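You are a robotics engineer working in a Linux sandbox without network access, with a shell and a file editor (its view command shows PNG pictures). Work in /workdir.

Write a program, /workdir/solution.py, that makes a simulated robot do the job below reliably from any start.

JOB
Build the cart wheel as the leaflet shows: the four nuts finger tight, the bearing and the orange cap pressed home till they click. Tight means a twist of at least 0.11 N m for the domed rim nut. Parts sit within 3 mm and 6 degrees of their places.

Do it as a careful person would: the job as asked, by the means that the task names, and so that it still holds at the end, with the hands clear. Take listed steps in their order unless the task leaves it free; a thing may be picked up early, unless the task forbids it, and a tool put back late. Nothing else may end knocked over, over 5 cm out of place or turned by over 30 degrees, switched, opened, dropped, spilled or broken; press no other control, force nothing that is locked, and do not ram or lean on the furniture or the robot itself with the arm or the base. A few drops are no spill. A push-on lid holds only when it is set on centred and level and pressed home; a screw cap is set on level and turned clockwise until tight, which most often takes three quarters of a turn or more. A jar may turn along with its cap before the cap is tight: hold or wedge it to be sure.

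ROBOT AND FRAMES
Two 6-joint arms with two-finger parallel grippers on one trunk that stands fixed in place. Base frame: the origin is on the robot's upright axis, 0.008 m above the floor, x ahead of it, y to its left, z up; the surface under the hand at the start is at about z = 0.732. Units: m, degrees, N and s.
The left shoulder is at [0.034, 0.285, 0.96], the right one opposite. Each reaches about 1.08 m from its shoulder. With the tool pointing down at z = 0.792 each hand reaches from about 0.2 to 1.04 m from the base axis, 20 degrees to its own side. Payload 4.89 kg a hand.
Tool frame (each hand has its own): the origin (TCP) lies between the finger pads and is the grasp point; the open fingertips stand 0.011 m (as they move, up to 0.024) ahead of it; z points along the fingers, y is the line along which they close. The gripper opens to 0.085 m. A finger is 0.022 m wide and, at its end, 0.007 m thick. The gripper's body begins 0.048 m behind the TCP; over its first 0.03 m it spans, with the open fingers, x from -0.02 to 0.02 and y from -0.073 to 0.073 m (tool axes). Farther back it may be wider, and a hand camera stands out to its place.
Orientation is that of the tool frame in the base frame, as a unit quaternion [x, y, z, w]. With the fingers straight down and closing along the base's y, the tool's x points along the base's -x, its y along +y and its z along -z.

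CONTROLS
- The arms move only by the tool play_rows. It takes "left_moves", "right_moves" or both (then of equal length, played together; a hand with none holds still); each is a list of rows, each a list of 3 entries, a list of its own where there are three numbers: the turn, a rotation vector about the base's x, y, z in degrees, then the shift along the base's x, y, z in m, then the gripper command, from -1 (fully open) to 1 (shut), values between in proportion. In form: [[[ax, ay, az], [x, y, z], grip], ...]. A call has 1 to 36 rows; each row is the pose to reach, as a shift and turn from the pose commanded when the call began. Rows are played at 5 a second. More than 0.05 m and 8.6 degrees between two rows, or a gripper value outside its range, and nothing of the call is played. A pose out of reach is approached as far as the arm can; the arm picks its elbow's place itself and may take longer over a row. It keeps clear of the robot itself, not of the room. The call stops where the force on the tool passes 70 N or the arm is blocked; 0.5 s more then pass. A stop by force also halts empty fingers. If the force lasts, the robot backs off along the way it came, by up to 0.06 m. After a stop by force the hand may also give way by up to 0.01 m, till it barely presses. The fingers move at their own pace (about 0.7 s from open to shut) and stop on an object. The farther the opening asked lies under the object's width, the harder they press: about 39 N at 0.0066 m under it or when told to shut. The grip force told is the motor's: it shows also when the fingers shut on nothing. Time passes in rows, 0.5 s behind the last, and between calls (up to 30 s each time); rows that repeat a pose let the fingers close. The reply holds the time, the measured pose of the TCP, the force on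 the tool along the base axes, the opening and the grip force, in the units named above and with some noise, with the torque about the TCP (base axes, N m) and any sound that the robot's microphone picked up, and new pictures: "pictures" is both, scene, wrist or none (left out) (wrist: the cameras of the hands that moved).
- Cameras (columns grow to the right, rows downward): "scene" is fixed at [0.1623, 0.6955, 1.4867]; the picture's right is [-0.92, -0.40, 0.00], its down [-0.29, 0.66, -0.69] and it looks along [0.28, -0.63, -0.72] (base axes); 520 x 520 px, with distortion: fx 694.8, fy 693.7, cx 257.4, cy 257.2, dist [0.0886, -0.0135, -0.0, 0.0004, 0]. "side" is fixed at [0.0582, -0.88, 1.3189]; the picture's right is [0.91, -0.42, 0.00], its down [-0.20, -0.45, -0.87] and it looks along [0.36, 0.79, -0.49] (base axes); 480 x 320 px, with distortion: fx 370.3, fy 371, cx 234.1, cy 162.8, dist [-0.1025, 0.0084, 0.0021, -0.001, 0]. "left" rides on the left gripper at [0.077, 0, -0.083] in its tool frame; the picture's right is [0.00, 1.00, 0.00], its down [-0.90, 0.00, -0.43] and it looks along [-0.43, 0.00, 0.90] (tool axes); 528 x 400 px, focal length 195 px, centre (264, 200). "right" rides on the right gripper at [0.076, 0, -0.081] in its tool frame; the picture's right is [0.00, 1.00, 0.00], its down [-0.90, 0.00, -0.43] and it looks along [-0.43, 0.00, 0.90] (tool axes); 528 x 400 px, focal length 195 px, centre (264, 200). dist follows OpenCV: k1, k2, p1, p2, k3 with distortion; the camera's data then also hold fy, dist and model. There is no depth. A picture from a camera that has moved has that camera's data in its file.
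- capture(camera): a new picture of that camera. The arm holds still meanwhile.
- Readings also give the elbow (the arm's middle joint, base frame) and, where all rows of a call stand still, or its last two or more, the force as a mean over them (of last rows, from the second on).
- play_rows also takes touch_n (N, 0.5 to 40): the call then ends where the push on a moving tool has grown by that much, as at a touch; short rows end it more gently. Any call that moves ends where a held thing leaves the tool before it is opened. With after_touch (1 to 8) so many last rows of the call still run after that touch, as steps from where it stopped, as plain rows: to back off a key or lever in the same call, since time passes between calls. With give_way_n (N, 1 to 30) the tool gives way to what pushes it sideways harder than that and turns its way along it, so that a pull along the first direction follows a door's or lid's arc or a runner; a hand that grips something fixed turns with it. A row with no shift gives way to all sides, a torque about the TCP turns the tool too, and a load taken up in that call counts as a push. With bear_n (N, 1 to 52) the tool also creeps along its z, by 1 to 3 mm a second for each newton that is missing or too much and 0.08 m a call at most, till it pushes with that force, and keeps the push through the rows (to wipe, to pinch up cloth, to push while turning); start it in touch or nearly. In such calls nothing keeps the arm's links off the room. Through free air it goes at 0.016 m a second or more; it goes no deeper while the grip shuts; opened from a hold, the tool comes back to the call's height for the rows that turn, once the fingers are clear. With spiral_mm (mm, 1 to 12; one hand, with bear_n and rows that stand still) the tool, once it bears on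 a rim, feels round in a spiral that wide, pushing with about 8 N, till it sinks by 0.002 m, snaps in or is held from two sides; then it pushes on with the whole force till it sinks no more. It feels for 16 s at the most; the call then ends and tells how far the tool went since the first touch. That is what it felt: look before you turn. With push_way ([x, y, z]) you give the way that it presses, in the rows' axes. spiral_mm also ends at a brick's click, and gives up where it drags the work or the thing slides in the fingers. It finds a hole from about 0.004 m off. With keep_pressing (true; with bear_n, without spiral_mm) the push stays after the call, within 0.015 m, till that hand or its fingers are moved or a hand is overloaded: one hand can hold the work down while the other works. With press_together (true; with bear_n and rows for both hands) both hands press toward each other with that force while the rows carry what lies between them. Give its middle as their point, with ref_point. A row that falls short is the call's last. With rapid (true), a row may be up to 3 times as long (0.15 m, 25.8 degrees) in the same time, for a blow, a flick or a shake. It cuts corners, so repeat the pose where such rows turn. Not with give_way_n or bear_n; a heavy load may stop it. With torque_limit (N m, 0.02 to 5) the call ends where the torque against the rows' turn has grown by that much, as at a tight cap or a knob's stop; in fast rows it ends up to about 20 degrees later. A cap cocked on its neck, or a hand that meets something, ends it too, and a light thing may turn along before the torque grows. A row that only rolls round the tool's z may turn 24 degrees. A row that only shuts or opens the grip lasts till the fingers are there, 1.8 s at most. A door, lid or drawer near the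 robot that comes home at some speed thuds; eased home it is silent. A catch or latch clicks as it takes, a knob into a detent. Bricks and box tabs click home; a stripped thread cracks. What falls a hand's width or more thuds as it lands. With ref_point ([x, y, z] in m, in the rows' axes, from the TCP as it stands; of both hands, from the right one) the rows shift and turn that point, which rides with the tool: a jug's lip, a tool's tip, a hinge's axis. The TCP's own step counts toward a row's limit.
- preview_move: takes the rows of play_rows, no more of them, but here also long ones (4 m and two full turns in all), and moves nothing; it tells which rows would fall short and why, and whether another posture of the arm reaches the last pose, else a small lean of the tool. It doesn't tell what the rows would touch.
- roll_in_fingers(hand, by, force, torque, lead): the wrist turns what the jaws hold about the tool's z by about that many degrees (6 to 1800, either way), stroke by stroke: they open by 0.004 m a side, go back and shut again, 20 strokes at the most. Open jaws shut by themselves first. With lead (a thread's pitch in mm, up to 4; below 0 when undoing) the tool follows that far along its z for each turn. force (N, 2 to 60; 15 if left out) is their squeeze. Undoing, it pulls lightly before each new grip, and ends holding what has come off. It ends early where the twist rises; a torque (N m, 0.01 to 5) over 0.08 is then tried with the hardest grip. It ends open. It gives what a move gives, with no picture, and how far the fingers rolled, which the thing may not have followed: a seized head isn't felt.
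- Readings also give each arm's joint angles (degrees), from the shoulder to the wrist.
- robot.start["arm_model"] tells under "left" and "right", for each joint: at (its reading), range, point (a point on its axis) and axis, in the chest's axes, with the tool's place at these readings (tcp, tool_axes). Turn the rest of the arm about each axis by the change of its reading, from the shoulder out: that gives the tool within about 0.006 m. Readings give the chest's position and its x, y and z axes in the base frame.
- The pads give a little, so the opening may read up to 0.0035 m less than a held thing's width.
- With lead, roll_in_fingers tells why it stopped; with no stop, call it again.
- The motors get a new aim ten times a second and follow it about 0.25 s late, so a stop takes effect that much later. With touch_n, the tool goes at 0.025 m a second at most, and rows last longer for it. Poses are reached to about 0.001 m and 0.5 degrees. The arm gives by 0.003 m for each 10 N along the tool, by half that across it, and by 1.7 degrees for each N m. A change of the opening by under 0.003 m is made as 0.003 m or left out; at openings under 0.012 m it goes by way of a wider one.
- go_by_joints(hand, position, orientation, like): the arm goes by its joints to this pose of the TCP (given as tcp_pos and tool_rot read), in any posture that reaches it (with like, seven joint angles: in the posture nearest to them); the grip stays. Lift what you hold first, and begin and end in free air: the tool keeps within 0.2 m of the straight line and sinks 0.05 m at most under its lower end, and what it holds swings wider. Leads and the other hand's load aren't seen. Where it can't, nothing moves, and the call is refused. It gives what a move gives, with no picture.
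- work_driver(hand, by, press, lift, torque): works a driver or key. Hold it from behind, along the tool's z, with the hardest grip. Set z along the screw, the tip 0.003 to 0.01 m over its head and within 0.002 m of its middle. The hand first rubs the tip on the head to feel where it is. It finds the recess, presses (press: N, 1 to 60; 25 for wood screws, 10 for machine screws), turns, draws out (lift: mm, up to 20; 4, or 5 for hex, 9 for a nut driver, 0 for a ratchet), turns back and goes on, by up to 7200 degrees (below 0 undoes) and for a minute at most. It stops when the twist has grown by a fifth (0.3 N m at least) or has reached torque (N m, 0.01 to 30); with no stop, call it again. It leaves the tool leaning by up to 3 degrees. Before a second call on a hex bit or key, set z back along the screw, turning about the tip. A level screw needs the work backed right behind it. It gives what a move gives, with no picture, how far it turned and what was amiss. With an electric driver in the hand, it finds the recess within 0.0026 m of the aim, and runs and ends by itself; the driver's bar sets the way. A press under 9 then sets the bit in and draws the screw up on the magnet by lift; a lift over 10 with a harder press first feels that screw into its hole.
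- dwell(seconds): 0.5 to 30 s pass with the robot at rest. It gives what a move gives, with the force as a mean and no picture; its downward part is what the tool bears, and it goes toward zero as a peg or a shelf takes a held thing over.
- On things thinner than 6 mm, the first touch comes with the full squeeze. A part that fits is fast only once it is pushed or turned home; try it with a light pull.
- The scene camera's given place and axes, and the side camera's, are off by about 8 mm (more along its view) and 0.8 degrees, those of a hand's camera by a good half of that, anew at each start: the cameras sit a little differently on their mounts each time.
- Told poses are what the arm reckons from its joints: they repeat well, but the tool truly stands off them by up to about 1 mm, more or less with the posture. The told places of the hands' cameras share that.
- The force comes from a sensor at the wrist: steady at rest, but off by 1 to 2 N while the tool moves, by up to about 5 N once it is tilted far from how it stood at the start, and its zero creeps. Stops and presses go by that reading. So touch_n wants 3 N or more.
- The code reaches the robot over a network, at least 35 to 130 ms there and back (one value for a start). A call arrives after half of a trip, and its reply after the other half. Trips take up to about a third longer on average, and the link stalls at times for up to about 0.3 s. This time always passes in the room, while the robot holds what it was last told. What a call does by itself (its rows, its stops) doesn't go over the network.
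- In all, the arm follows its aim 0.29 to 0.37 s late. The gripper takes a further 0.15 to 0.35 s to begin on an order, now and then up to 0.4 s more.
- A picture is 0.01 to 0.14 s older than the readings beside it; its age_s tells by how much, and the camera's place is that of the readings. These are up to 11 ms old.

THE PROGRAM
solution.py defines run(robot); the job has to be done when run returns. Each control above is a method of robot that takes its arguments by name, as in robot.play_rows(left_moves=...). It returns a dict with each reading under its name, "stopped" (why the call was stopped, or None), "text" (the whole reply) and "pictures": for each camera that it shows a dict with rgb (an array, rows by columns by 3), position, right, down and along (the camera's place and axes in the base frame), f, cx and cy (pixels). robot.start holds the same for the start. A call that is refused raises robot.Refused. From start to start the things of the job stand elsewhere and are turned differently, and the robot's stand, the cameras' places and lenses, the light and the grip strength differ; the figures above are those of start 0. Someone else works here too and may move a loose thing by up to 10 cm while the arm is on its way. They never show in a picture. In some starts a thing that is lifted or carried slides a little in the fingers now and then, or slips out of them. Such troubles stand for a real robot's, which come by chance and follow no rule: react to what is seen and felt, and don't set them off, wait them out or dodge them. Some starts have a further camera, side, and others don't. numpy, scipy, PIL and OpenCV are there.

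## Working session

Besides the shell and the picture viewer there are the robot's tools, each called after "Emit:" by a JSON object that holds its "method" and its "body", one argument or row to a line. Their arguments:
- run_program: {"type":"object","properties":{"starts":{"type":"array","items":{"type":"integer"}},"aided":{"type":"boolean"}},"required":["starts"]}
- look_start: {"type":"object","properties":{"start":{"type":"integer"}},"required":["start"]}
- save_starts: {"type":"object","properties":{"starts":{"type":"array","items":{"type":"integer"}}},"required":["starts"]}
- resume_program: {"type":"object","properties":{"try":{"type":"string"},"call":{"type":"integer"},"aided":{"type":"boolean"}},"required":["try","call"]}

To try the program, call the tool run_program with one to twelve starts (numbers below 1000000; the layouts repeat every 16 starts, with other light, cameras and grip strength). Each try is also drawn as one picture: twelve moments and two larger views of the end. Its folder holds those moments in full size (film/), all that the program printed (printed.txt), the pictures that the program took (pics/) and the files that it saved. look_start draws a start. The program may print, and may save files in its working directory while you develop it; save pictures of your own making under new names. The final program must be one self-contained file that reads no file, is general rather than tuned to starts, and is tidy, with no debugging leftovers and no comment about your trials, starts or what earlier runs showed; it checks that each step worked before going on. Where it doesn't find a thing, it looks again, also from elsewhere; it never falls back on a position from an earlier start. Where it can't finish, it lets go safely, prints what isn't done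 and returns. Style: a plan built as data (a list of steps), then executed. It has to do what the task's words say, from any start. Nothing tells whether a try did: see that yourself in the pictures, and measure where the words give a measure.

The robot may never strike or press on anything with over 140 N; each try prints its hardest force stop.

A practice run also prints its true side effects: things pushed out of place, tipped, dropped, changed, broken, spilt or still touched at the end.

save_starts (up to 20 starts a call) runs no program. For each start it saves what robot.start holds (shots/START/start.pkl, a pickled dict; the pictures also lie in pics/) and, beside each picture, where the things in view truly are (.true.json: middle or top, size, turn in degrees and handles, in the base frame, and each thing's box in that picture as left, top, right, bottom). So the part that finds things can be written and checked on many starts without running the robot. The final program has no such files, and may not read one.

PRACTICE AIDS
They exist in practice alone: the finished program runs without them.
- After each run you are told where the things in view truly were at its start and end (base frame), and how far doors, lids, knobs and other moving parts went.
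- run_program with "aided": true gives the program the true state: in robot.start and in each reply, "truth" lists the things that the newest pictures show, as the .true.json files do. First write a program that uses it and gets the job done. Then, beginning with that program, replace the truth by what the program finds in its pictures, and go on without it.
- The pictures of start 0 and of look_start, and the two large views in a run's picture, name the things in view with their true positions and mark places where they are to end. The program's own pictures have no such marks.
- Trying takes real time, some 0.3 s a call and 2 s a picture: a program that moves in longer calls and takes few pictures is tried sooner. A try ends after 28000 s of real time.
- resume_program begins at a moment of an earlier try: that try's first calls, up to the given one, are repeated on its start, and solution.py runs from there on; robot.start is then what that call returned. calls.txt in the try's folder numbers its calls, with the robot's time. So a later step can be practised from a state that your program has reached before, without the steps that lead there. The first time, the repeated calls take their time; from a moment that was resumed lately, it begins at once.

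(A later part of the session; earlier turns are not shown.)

Emit:
{"method": "run_program", "body": {
  "starts": [129,131,133,134,135,136,137,138],
  "aided": true
}}

```text
start 129: the program ran to its end; ended at 1193 s after 671 calls; force stops 0; side effects: none; picture: runs/038_start129/film.png
truly, at the start (base frame, m): flat-free tyre middle [0.527, 0.362, 0.788], turned 14.0 degrees; rim face plate middle [0.603, -0.207, 0.768], turned -64.0 degrees; bearing spacer tube middle [0.434, -0.446, 0.76], turned 8.0 degrees; rim washer middle [0.38, 0.122, 0.771], turned -84.0 degrees; rim washer middle [0.386, 0.061, 0.771], turned -84.0 degrees; rim washer middle [0.392, -0.001, 0.771], turned -84.0 degrees; rim washer middle [0.398, -0.063, 0.771], turned -84.0 degrees; wheel bearing middle [0.665, -0.395, 0.762], turned 7.0 degrees; hub dust cap middle [0.512, -0.458, 0.756], turned 66.0 degrees; domed rim nut middle [0.377, -0.324, 0.756], turned 100.0 degrees; domed rim nut middle [0.401, -0.218, 0.768], turned 78.0 degrees; domed rim nut middle [0.453, -0.098, 0.768], turned -13.0 degrees; domed rim nut middle [0.41, -0.373, 0.768], turned 138.0 degrees; wheel rim middle [0.518, 0.03, 0.799], turned -84.0 degrees; cart wheel leaflet middle [0.825, 0.156, 0.882], turned -83.0 degrees; cart wheel kit board middle [0.518, 0.03, 0.765], turned -84.0 degrees
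truly, at the end (base frame, m): flat-free tyre middle [0.518, 0.03, 0.791], turned -77.0 degrees; rim face plate middle [0.518, 0.03, 0.824], turned -84.0 degrees; bearing spacer tube middle [0.518, 0.031, 0.805], turned 30.0 degrees; rim washer middle [0.483, -0.012, 0.821], turned -25.0 degrees; rim washer middle [0.476, 0.064, 0.821], turned -92.0 degrees; rim washer middle [0.552, 0.072, 0.821], turned -92.0 degrees; rim washer middle [0.559, -0.004, 0.821], turned -145.0 degrees; wheel bearing middle [0.518, 0.03, 0.833], turned 75.0 degrees; hub dust cap middle [0.518, 0.03, 0.838], turned 96.0 degrees; domed rim nut middle [0.476, 0.064, 0.831], turned 68.0 degrees; domed rim nut middle [0.483, -0.012, 0.831], turned 1.0 degrees; domed rim nut middle [0.559, -0.004, 0.831], turned -3.0 degrees
The wheel is built.
441:nut slipped out of fingers; 617:bearing slipped out of fingers; 630:bearing slipped out of fingers;

start 131: the program ran to its end; ended at 1167 s after 635 calls; force stops 0; side effects: none; picture: runs/038_start131/film.png
truly, at the start (base frame, m): flat-free tyre middle [0.718, 0.361, 0.771], turned -125.0 degrees; rim face plate middle [0.843, -0.207, 0.752], turned -64.0 degrees; bearing spacer tube middle [0.896, -0.357, 0.766], turned 171.0 degrees; rim washer middle [0.619, 0.123, 0.755], turned -84.0 degrees; rim washer middle [0.625, 0.061, 0.755], turned -84.0 degrees; rim washer middle [0.632, 0.0, 0.755], turned -84.0 degrees; rim washer middle [0.638, -0.062, 0.755], turned -84.0 degrees; wheel bearing middle [0.926, -0.442, 0.74], turned -141.0 degrees; hub dust cap middle [0.719, -0.486, 0.739], turned 11.0 degrees; domed rim nut middle [0.589, -0.112, 0.74], turned -145.0 degrees; domed rim nut middle [0.858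, -0.439, 0.74], turned -41.0 degrees; domed rim nut middle [0.699, -0.089, 0.752], turned -173.0 degrees; domed rim nut middle [0.674, -0.368, 0.752], turned -83.0 degrees; wheel rim middle [0.757, 0.031, 0.783], turned -84.0 degrees
truly, at the end (base frame, m): flat-free tyre middle [0.757, 0.031, 0.774], turned 115.0 degrees; rim face plate middle [0.758, 0.031, 0.808], turned -84.0 degrees; bearing spacer tube middle [0.757, 0.032, 0.788], turned -143.0 degrees; rim washer middle [0.724, -0.011, 0.805], turned -145.0 degrees; rim washer middle [0.715, 0.065, 0.805], turned -76.0 degrees; rim washer middle [0.791, 0.073, 0.805], turned -54.0 degrees; rim washer middle [0.8, -0.002, 0.805], turned -145.0 degrees; wheel bearing middle [0.757, 0.031, 0.817], turned -139.0 degrees; hub dust cap middle [0.757, 0.031, 0.822], turned 26.0 degrees; domed rim nut middle [0.723, -0.011, 0.815], turned 169.0 degrees; domed rim nut middle [0.799, -0.003, 0.815], turned 50.0 degrees; domed rim nut middle [0.791, 0.073, 0.815], turned -3.0 degrees; domed rim nut middle [0.715, 0.065, 0.815], turned -6.0 degrees
The wheel is built.

start 133: the program ran to its end; ended at 1140 s after 591 calls; force stops 0; side effects: none; picture: runs/038_start133/film.png
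truly, at the start (base frame, m): flat-free tyre middle [0.453, 0.375, 0.781], turned 133.0 degrees; rim face plate middle [0.503, -0.206, 0.761], turned -72.0 degrees; bearing spacer tube middle [0.33, -0.264, 0.775], turned -105.0 degrees; rim washer middle [0.327, 0.151, 0.764], turned -92.0 degrees; rim washer middle [0.325, 0.089, 0.764], turned -92.0 degrees; rim washer middle [0.322, 0.027, 0.764], turned -92.0 degrees; rim washer middle [0.32, -0.035, 0.764], turned -92.0 degrees; wheel bearing middle [0.564, -0.386, 0.761], turned 156.0 degrees; hub dust cap middle [0.468, -0.458, 0.748], turned -4.0 degrees; domed rim nut middle [0.372, -0.108, 0.761], turned 156.0 degrees; domed rim nut middle [0.383, -0.431, 0.749], turned -46.0 degrees; domed rim nut middle [0.279, 0.121, 0.749], turned -170.0 degrees; domed rim nut middle [0.33, -0.203, 0.761], turned -107.0 degrees; wheel rim middle [0.451, 0.041, 0.792], turned -92.0 degrees; cart wheel leaflet middle [0.799, -0.021, 0.875], turned -108.0 degrees; cart wheel kit board middle [0.451, 0.041, 0.758], turned -92.0 degrees
truly, at the end (base frame, m): flat-free tyre middle [0.45, 0.041, 0.783], turned 43.0 degrees; rim face plate middle [0.451, 0.041, 0.817], turned -92.0 degrees; bearing spacer tube middle [0.451, 0.041, 0.797], turned -69.0 degrees; rim washer middle [0.412, 0.004, 0.814], turned -32.0 degrees; rim washer middle [0.414, 0.08, 0.814], turned -99.0 degrees; rim washer middle [0.49, 0.078, 0.814], turned -100.0 degrees; rim washer middle [0.488, 0.002, 0.814], turned -153.0 degrees; wheel bearing middle [0.451, 0.041, 0.826], turned 167.0 degrees; hub dust cap middle [0.451, 0.041, 0.831], turned -34.0 degrees; domed rim nut middle [0.49, 0.078, 0.824], turned 68.0 degrees; domed rim nut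 middle [0.488, 0.002, 0.824], turned 0.0 degrees; domed rim nut middle [0.412, 0.004, 0.824], turned 72.0 degrees; domed rim nut middle [0.414, 0.08, 0.824], turned 71.0 degrees
The wheel is built.

start 134: the program ran to its end; ended at 1291 s after 725 calls; force stops 0; side effects: none; picture: runs/038_start134/film.png
truly, at the start (base frame, m): flat-free tyre middle [0.535, 0.349, 0.781], turned 33.0 degrees; rim face plate middle [0.542, -0.257, 0.761], turned -99.0 degrees; bearing spacer tube middle [0.351, -0.239, 0.776], turned 88.0 degrees; rim washer middle [0.378, 0.158, 0.764], turned -96.0 degrees; rim washer middle [0.372, 0.096, 0.764], turned -96.0 degrees; rim washer middle [0.365, 0.034, 0.764], turned -96.0 degrees; rim washer middle [0.359, -0.027, 0.764], turned -96.0 degrees; wheel bearing middle [0.402, -0.457, 0.749], turned -162.0 degrees; hub dust cap middle [0.543, -0.399, 0.758], turned -112.0 degrees; domed rim nut middle [0.33, 0.136, 0.749], turned -158.0 degrees; domed rim nut middle [0.369, -0.278, 0.761], turned 39.0 degrees; domed rim nut middle [0.298, -0.167, 0.749], turned -178.0 degrees; domed rim nut middle [0.33, -0.307, 0.761], turned -147.0 degrees; cart wheel leaflet middle [0.8, -0.094, 0.875], turned -88.0 degrees; wheel rim middle [0.495, 0.04, 0.792], turned -96.0 degrees; cart wheel kit board middle [0.495, 0.04, 0.758], turned -96.0 degrees
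truly, at the end (base frame, m): flat-free tyre middle [0.494, 0.04, 0.784], turned -72.0 degrees; rim face plate middle [0.495, 0.04, 0.817], turned -96.0 degrees; bearing spacer tube middle [0.494, 0.04, 0.798], turned 111.0 degrees; rim washer middle [0.453, 0.006, 0.814], turned -171.0 degrees; rim washer middle [0.461, 0.082, 0.814], turned -103.0 degrees; rim washer middle [0.537, 0.074, 0.814], turned -104.0 degrees; rim washer middle [0.529, -0.002, 0.814], turned -171.0 degrees; wheel bearing middle [0.495, 0.04, 0.826], turned 165.0 degrees; hub dust cap middle [0.495, 0.04, 0.831], turned -157.0 degrees; domed rim nut middle [0.537, 0.074, 0.824], turned 64.0 degrees; domed rim nut middle [0.461, 0.081, 0.824], turned 11.0 degrees; domed rim nut middle [0.453, 0.005, 0.824], turned 45.0 degrees; domed rim nut middle [0.529, -0.002, 0.824], turned -2.0 degrees
The wheel is built.

start 135: the program ran to its end; ended at 1087 s after 597 calls; force stops 1, the hardest at 70 N; side effects: none; picture: runs/038_start135/film.png
truly, at the start (base frame, m): flat-free tyre middle [0.625, 0.294, 0.775], turned -84.0 degrees; rim face plate middle [0.649, -0.245, 0.756], turned 5.0 degrees; bearing spacer tube middle [0.681, -0.401, 0.77], turned -54.0 degrees; rim washer middle [0.442, 0.118, 0.759], turned -91.0 degrees; rim washer middle [0.442, 0.056, 0.759], turned -91.0 degrees; rim washer middle [0.441, -0.006, 0.759], turned -91.0 degrees; rim washer middle [0.44, -0.068, 0.759], turned -91.0 degrees; wheel bearing middle [0.412, -0.4, 0.755], turned 178.0 degrees; hub dust cap middle [0.464, -0.325, 0.755], turned -19.0 degrees; domed rim nut middle [0.472, -0.182, 0.755], turned -173.0 degrees; domed rim nut middle [0.442, -0.495,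 0.743], turned 32.0 degrees; domed rim nut middle [0.393, -0.187, 0.743], turned -106.0 degrees; domed rim nut middle [0.641, -0.376, 0.755], turned -150.0 degrees; wheel rim middle [0.569, 0.012, 0.787], turned -91.0 degrees; cart wheel kit board middle [0.569, 0.012, 0.753], turned -91.0 degrees
truly, at the end (base frame, m): flat-free tyre middle [0.57, 0.012, 0.778], turned -172.0 degrees; rim face plate middle [0.57, 0.012, 0.812], turned 0.0 degrees; bearing spacer tube middle [0.57, 0.012, 0.792], turned -35.0 degrees; rim washer middle [0.531, -0.026, 0.809], turned -31.0 degrees; rim washer middle [0.609, 0.049, 0.809], turned -97.0 degrees; rim washer middle [0.608, -0.026, 0.809], turned -151.0 degrees; wheel bearing middle [0.57, 0.012, 0.82], turned -164.0 degrees; hub dust cap middle [0.57, 0.012, 0.825], turned -19.0 degrees; domed rim nut middle [0.608, 0.05, 0.818], turned -1.0 degrees; domed rim nut middle [0.608, -0.027, 0.818], turned -8.0 degrees; domed rim nut middle [0.531, -0.026, 0.818], turned 54.0 degrees; domed rim nut middle [0.532, 0.05, 0.818], turned -28.0 degrees
The wheel is built.
154:face plate slipped out of fingers;

start 136: the program ran to its end; ended at 2573 s after 1711 calls; force stops 0; side effects: none; picture: runs/038_start136/film.png
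truly, at the start (base frame, m): flat-free tyre middle [0.435, 0.259, 0.774], turned -167.0 degrees; rim face plate middle [0.582, -0.255, 0.755], turned -68.0 degrees; bearing spacer tube middle [0.508, -0.394, 0.769], turned -76.0 degrees; rim washer middle [0.377, 0.087, 0.758], turned -88.0 degrees; rim washer middle [0.379, 0.025, 0.758], turned -88.0 degrees; rim washer middle [0.382, -0.037, 0.758], turned -88.0 degrees; rim washer middle [0.385, -0.099, 0.758], turned -88.0 degrees; wheel bearing middle [0.57, -0.477, 0.743], turned -158.0 degrees; hub dust cap middle [0.364, -0.312, 0.754], turned -38.0 degrees; domed rim nut middle [0.325, -0.116, 0.743], turned -118.0 degrees; domed rim nut middle [0.374, -0.371, 0.755], turned 46.0 degrees; domed rim nut middle [0.514, -0.12, 0.755], turned -136.0 degrees; domed rim nut middle [0.421, -0.462, 0.743], turned -87.0 degrees; wheel rim middle [0.509, -0.012, 0.786], turned -88.0 degrees; cart wheel kit board middle [0.509, -0.012, 0.752], turned -88.0 degrees
truly, at the end (base frame, m): flat-free tyre middle [0.509, -0.012, 0.777], turned 117.0 degrees; rim face plate middle [0.509, -0.013, 0.811], turned -88.0 degrees; bearing spacer tube middle [0.504, -0.39, 0.769], turned -69.0 degrees; rim washer middle [0.47, 0.024, 0.808], turned -71.0 degrees; rim washer middle [0.53, -0.375, 0.749], turned -90.0 degrees; rim washer middle [0.546, 0.027, 0.808], turned -95.0 degrees; rim washer middle [0.473, -0.053, 0.808], turned -73.0 degrees; wheel bearing middle [0.57, -0.477, 0.743], turned -158.0 degrees; hub dust cap middle [0.364, -0.312, 0.754], turned -38.0 degrees; domed rim nut middle [0.325, -0.116, 0.743], turned -118.0 degrees; domed rim nut middle [0.374, -0.371, 0.755], turned 46.0 degrees; domed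 rim nut middle [0.426, -0.196, 0.755], turned -138.0 degrees; domed rim nut middle [0.421, -0.462, 0.743], turned -87.0 degrees
Not done: put on washer 4; measure the studs; screw on nut 1; screw on nut 2; screw on nut 3; screw on nut 4; measure the hub; put in the spacer tube; press in the bearing; press on the cap; take the hands clear
428:washer does not come upright into ; 612:washer does not come upright into ; 792:washer does not come upright into ; 976:washer does not come upright into ; 1158:washer does not come upright into ; 1342:washer does not come upright into ; 1526:washer does not come upright into ; 1705:washer does not come upright into ;

start 137: the program ran to its end; ended at 1262 s after 682 calls; force stops 0; side effects: none; picture: runs/038_start137/film.png
truly, at the start (base frame, m): flat-free tyre middle [0.463, 0.343, 0.787], turned -66.0 degrees; rim face plate middle [0.599, -0.233, 0.768], turned -66.0 degrees; bearing spacer tube middle [0.689, -0.444, 0.77], turned 76.0 degrees; rim washer middle [0.385, 0.103, 0.771], turned -86.0 degrees; rim washer middle [0.389, 0.041, 0.771], turned -86.0 degrees; rim washer middle [0.393, -0.021, 0.771], turned -86.0 degrees; rim washer middle [0.398, -0.083, 0.771], turned -86.0 degrees; wheel bearing middle [0.599, -0.454, 0.755], turned -94.0 degrees; hub dust cap middle [0.391, -0.256, 0.767], turned 66.0 degrees; domed rim nut middle [0.446, -0.161, 0.767], turned -11.0 degrees; domed rim nut middle [0.449, -0.238, 0.767], turned 78.0 degrees; domed rim nut middle [0.457, -0.108, 0.767], turned -44.0 degrees; domed rim nut middle [0.528, -0.485, 0.755], turned -58.0 degrees; wheel rim middle [0.52, 0.007, 0.799], turned -86.0 degrees; cart wheel kit board middle [0.52,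 0.007, 0.765], turned -86.0 degrees; cart wheel leaflet middle [0.811, 0.112, 0.881], turned -88.0 degrees
truly, at the end (base frame, m): flat-free tyre middle [0.52, 0.008, 0.79], turned -157.0 degrees; rim face plate middle [0.52, 0.007, 0.824], turned -86.0 degrees; bearing spacer tube middle [0.52, 0.007, 0.804], turned 94.0 degrees; rim washer middle [0.48, 0.043, 0.821], turned -70.0 degrees; rim washer middle [0.484, -0.034, 0.821], turned -27.0 degrees; rim washer middle [0.56, -0.029, 0.821], turned -162.0 degrees; wheel bearing middle [0.52, 0.007, 0.832], turned -46.0 degrees; hub dust cap middle [0.52, 0.007, 0.838], turned 66.0 degrees; domed rim nut middle [0.484, -0.034, 0.83], turned -2.0 degrees; domed rim nut middle [0.479, 0.042, 0.83], turned 67.0 degrees; domed rim nut middle [0.555, 0.048, 0.83], turned 57.0 degrees; domed rim nut middle [0.56, -0.029, 0.83], turned -6.0 degrees
The wheel is built.
252:stud seems to have 2 washers on it; 482:nut slipped out of fingers;

start 138: the program ran to its end; ended at 1148 s after 624 calls; force stops 0; side effects: none; picture: runs/038_start138/film.png
truly, at the start (base frame, m): flat-free tyre middle [0.516, 0.291, 0.781], turned -17.0 degrees; rim face plate middle [0.527, -0.276, 0.762], turned -72.0 degrees; bearing spacer tube middle [0.519, -0.44, 0.776], turned 36.0 degrees; rim washer middle [0.352, 0.081, 0.765], turned -92.0 degrees; rim washer middle [0.349, 0.019, 0.765], turned -92.0 degrees; rim washer middle [0.346, -0.043, 0.765], turned -92.0 degrees; rim washer middle [0.344, -0.104, 0.765], turned -92.0 degrees; wheel bearing middle [0.317, -0.281, 0.761], turned -166.0 degrees; hub dust cap middle [0.652, -0.519, 0.749], turned 177.0 degrees; domed rim nut middle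 [0.366, -0.172, 0.761], turned 110.0 degrees; domed rim nut middle [0.303, -0.435, 0.761], turned 53.0 degrees; domed rim nut middle [0.323, -0.162, 0.761], turned -54.0 degrees; domed rim nut middle [0.319, -0.339, 0.761], turned 124.0 degrees; wheel rim middle [0.475, -0.029, 0.793], turned -92.0 degrees; cart wheel leaflet middle [0.823, -0.092, 0.875], turned -110.0 degrees; cart wheel kit board middle [0.475, -0.029, 0.759], turned -92.0 degrees
truly, at the end (base frame, m): flat-free tyre middle [0.475, -0.028, 0.784], turned -109.0 degrees; rim face plate middle [0.475, -0.029, 0.818], turned -92.0 degrees; bearing spacer tube middle [0.475, -0.029, 0.798], turned 48.0 degrees; rim washer middle [0.436, -0.066, 0.815], turned -33.0 degrees; rim washer middle [0.439, 0.01, 0.815], turned -100.0 degrees; rim washer middle [0.515, 0.008, 0.815], turned -101.0 degrees; rim washer middle [0.512, -0.069, 0.815], turned -153.0 degrees; wheel bearing middle [0.475, -0.029, 0.826], turned -164.0 degrees; hub dust cap middle [0.475, -0.029, 0.831], turned -167.0 degrees; domed rim nut middle [0.515, 0.007, 0.824], turned 1.0 degrees; domed rim nut middle [0.512, -0.069, 0.824], turned -6.0 degrees; domed rim nut middle [0.435, -0.066, 0.824], turned -63.0 degrees
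The wheel is built.
```

```bash
cd /workdir && wc -l src/* && cat dev/sm.sh dev/lg.sh dev/build.sh && dev/sm.sh 038 136 230 470 | cut -c1-170 | head -150
```

```text
   60 src/a_head.py
  118 src/b_vision.py
  254 src/c_looks.py
  175 src/d_arm.py
   91 src/e_bench.py
  817 src/f_job.py
 1515 total
#!/bin/bash
# sm.sh RUN START FROM [TO]: compact summary from a call number on
f=$(ls -d /workdir/runs/*$1_start$2)/log.txt
grep -v -E '^ *[0-9]+ +[0-9.]+ {5}' $f | grep -v "STEP recover" | awk -v a=$3 -v b=${4:-99999} '$1>=a && $1<=b {$2=""; print}' | tr -s ' ' | cut -c1-${W:-170}
#!/bin/bash
# lg.sh RUN START [from to] : summary, or the detail between two call numbers
f=$(ls -d /workdir/runs/*$1_start$2)/log.txt
if [ -z "$3" ]; then grep -v -E '^ *[0-9]+ +[0-9.]+ {5}' $f | cut -c1-${W:-330}; else awk -v a=$3 -v b=$4 '$1>=a && $1<=b' $f | tr -s ' ' | cut -c1-${W:-220}; fi
#!/bin/bash
# build.sh [final | 'washer=0.5,nut=0.3']
cd /workdir; cat src/*.py > solution.py
if [ "$1" != final ]; then cat dev/tail.py >> solution.py; [ -z "$1" ] || sed "s/{DROPS}/dict($1)/" dev/stress.py >> solution.py; fi
python3 -m py_compile solution.py && wc -l solution.py
231 inspect <washer [-128. -81. 9.] lean=0 s=0.97 err=[-0.4 -0.1 -0.2] dyaw=90 tilt=0>
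232 choose_grasp rough=False lean=0 roll=-3 open=29
236 take True 21.1
240 insert 7.3 of 4.2
248 feel_height 60.9
248 STEP fit_washer 3
248 survey
252 inspect <washer [ 5. -362. 0.] lean=0 s=0.97 err=[-0.4 -0.2 -0.2] dyaw=91 tilt=0> <tube [ -18. -381. 0.] lean=0 s=0.90 err=[-0.8 0. -0.2] dyaw=76 tilt=0>
253 choose_grasp rough=True lean=45 roll=26 open=29
258 take True 21.1
263 survey <tube [ -18. -381. 0.] 0.90> <washer [ 5. -363. 9.] 0.00>
267 inspect <washer [ 5. -363. 0.] lean=0 s=0.97 err=[-0.1 -0.1 -0.2] dyaw=91 tilt=0> <tube [ -18. -381. 0.] lean=0 s=0.89 err=[-0.6 -0.3 -0.2] dyaw=76 tilt=0>
268 choose_grasp rough=True lean=45 roll=26 open=29
273 take True 21.1
278 survey <tube [ -18. -381. 0.] 0.89> <washer [ 5. -363. 9.] 0.00>
282 inspect <washer [ 5. -363. 0.] lean=0 s=0.96 err=[-0.8 0.1 -0.2] dyaw=91 tilt=0> <tube [ -19. -381. 0.] lean=0 s=0.95 err=[-0.8 0. -0.2] dyaw=76 tilt=0>
283 choose_grasp rough=True lean=45 roll=26 open=29
288 take True 21.1
293 survey <tube [ -19. -381. 0.] 0.95> <washer [ 5. -363. 9.] 0.00>
297 inspect <washer [ 6. -362. 0.] lean=0 s=0.97 err=[-0.3 -0.4 -0.2] dyaw=91 tilt=0> <tube [ -18. -381. 0.] lean=0 s=0.91 err=[-0.7 -0.1 -0.2] dyaw=76 tilt=0>
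298 choose_grasp rough=True lean=45 roll=26 open=29
303 take True 21.1
308 survey <tube [ -18. -381. 0.] 0.91> <washer [ 5. -363. 9.] 0.00>
312 inspect <washer [ 5. -363. 0.] lean=0 s=0.96 err=[ 0.1 -0.1 -0.2] dyaw=91 tilt=0> <tube [ -18. -381. 0.] lean=0 s=0.91 err=[-0.6 -0.3 -0.2] dyaw=76 tilt=0>
313 choose_grasp rough=True lean=45 roll=26 open=29
318 take True 21.1
323 survey <tube [ -18. -381. 0.] 0.91> <washer [ 5. -363. 9.] 0.00>
327 inspect <washer [ 5. -363. 0.] lean=0 s=0.97 err=[-0.6 -0.1 -0.2] dyaw=91 tilt=0> <tube [ -18. -381. 0.] lean=0 s=0.92 err=[-0.8 -0.1 -0.2] dyaw=76 tilt=0>
328 choose_grasp rough=True lean=45 roll=26 open=29
333 take True 21.1
338 survey <tube [ -18. -381. 0.] 0.92> <washer [ 5. -363. 9.] 0.00>
342 inspect <washer [ 5. -363. 0.] lean=0 s=0.98 err=[-0.3 0.2 -0.2] dyaw=91 tilt=0> <tube [ -18. -381. 0.] lean=0 s=0.87 err=[-0.7 -0.2 -0.2] dyaw=76 tilt=0>
343 choose_grasp rough=True lean=45 roll=26 open=29
348 take True 21.1
353 survey <tube [ -18. -381. 0.] 0.87> <washer [ 5. -363. 9.] 0.00>
357 inspect <washer [ 5. -363. 0.] lean=0 s=0.96 err=[ 0.2 -0.1 -0.2] dyaw=91 tilt=0> <tube [ -18. -381. 0.] lean=0 s=0.94 err=[-0.7 0.1 -0.2] dyaw=76 tilt=0>
358 choose_grasp rough=True lean=45 roll=26 open=29
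363 take True 21.1
368 survey <tube [ -18. -381. 0.] 0.94> <washer [ 5. -363. 9.] 0.00>
372 inspect <washer [ 4. -363. 0.] lean=0 s=0.97 err=[-0.6 0.2 -0.2] dyaw=91 tilt=0> <tube [ -19. -381. 0.] lean=0 s=0.92 err=[-0.8 -0.1 -0.2] dyaw=76 tilt=0>
373 choose_grasp rough=True lean=45 roll=26 open=29
378 take True 21.1
383 survey <tube [ -19. -381. 0.] 0.92> <washer [ 5. -363. 9.] 0.00>
387 inspect <washer [ 5. -362. 0.] lean=0 s=0.97 err=[-0.3 -0.5 -0.2] dyaw=90 tilt=0> <tube [ -18. -381. 0.] lean=0 s=0.89 err=[-0.6 -0.2 -0.2] dyaw=76 tilt=0>
388 choose_grasp rough=True lean=45 roll=26 open=29
393 take True 21.1
398 survey <tube [ -18. -381. 0.] 0.89> <washer [ 5. -363. 9.] 0.00>
402 inspect <washer [ 5. -363. 0.] lean=0 s=0.96 err=[-0.8 -0.3 -0.2] dyaw=90 tilt=0> <tube [ -18. -381. 0.] lean=0 s=0.95 err=[-0.7 0.1 -0.2] dyaw=76 tilt=0>
403 choose_grasp rough=True lean=45 roll=26 open=29
408 take True 21.1
413 survey <tube [ -18. -381. 0.] 0.95> <washer [ 5. -363. 9.] 0.00>
417 inspect <washer [ 5. -363. 0.] lean=0 s=0.97 err=[-0.8 0.4 -0.2] dyaw=90 tilt=0> <tube [ -19. -381. 0.] lean=0 s=0.91 err=[-0.9 -0.1 -0.2] dyaw=76 tilt=0>
418 choose_grasp rough=True lean=45 roll=26 open=29
423 take True 21.1
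428 TROUBLE fit_washer the washer does not come upright into the hand
428 STEP fit_washer 3
432 survey <tube [ -19. -381. 0.] 0.91> <washer [ 5. -363. 9.] 0.00>
436 inspect <washer [ 5. -363. 0.] lean=0 s=0.97 err=[-0.2 -0.2 -0.2] dyaw=90 tilt=0> <tube [ -19. -381. 0.] lean=0 s=0.92 err=[-0.9 -0. -0.2] dyaw=76 tilt=0>
437 choose_grasp rough=True lean=45 roll=26 open=29
442 take True 21.1
447 survey <tube [ -19. -381. 0.] 0.92> <washer [ 5. -363. 9.] 0.00>
451 inspect <washer [ 5. -363. 0.] lean=0 s=0.97 err=[ 0.3 -0.6 -0.2] dyaw=90 tilt=0> <tube [ -18. -381. 0.] lean=0 s=0.88 err=[-0.7 -0.4 -0.2] dyaw=76 tilt=0>
452 choose_grasp rough=True lean=45 roll=26 open=29
457 take True 21.1
462 survey <tube [ -18. -381. 0.] 0.88> <washer [ 5. -363. 9.] 0.00>
466 inspect <washer [ 6. -363. 0.] lean=0 s=0.96 err=[-0.6 0. -0.2] dyaw=91 tilt=0> <tube [ -18. -381. 0.] lean=0 s=0.94 err=[-0.6 -0.2 -0.2] dyaw=76 tilt=0>
467 choose_grasp rough=True lean=45 roll=26 open=29
```

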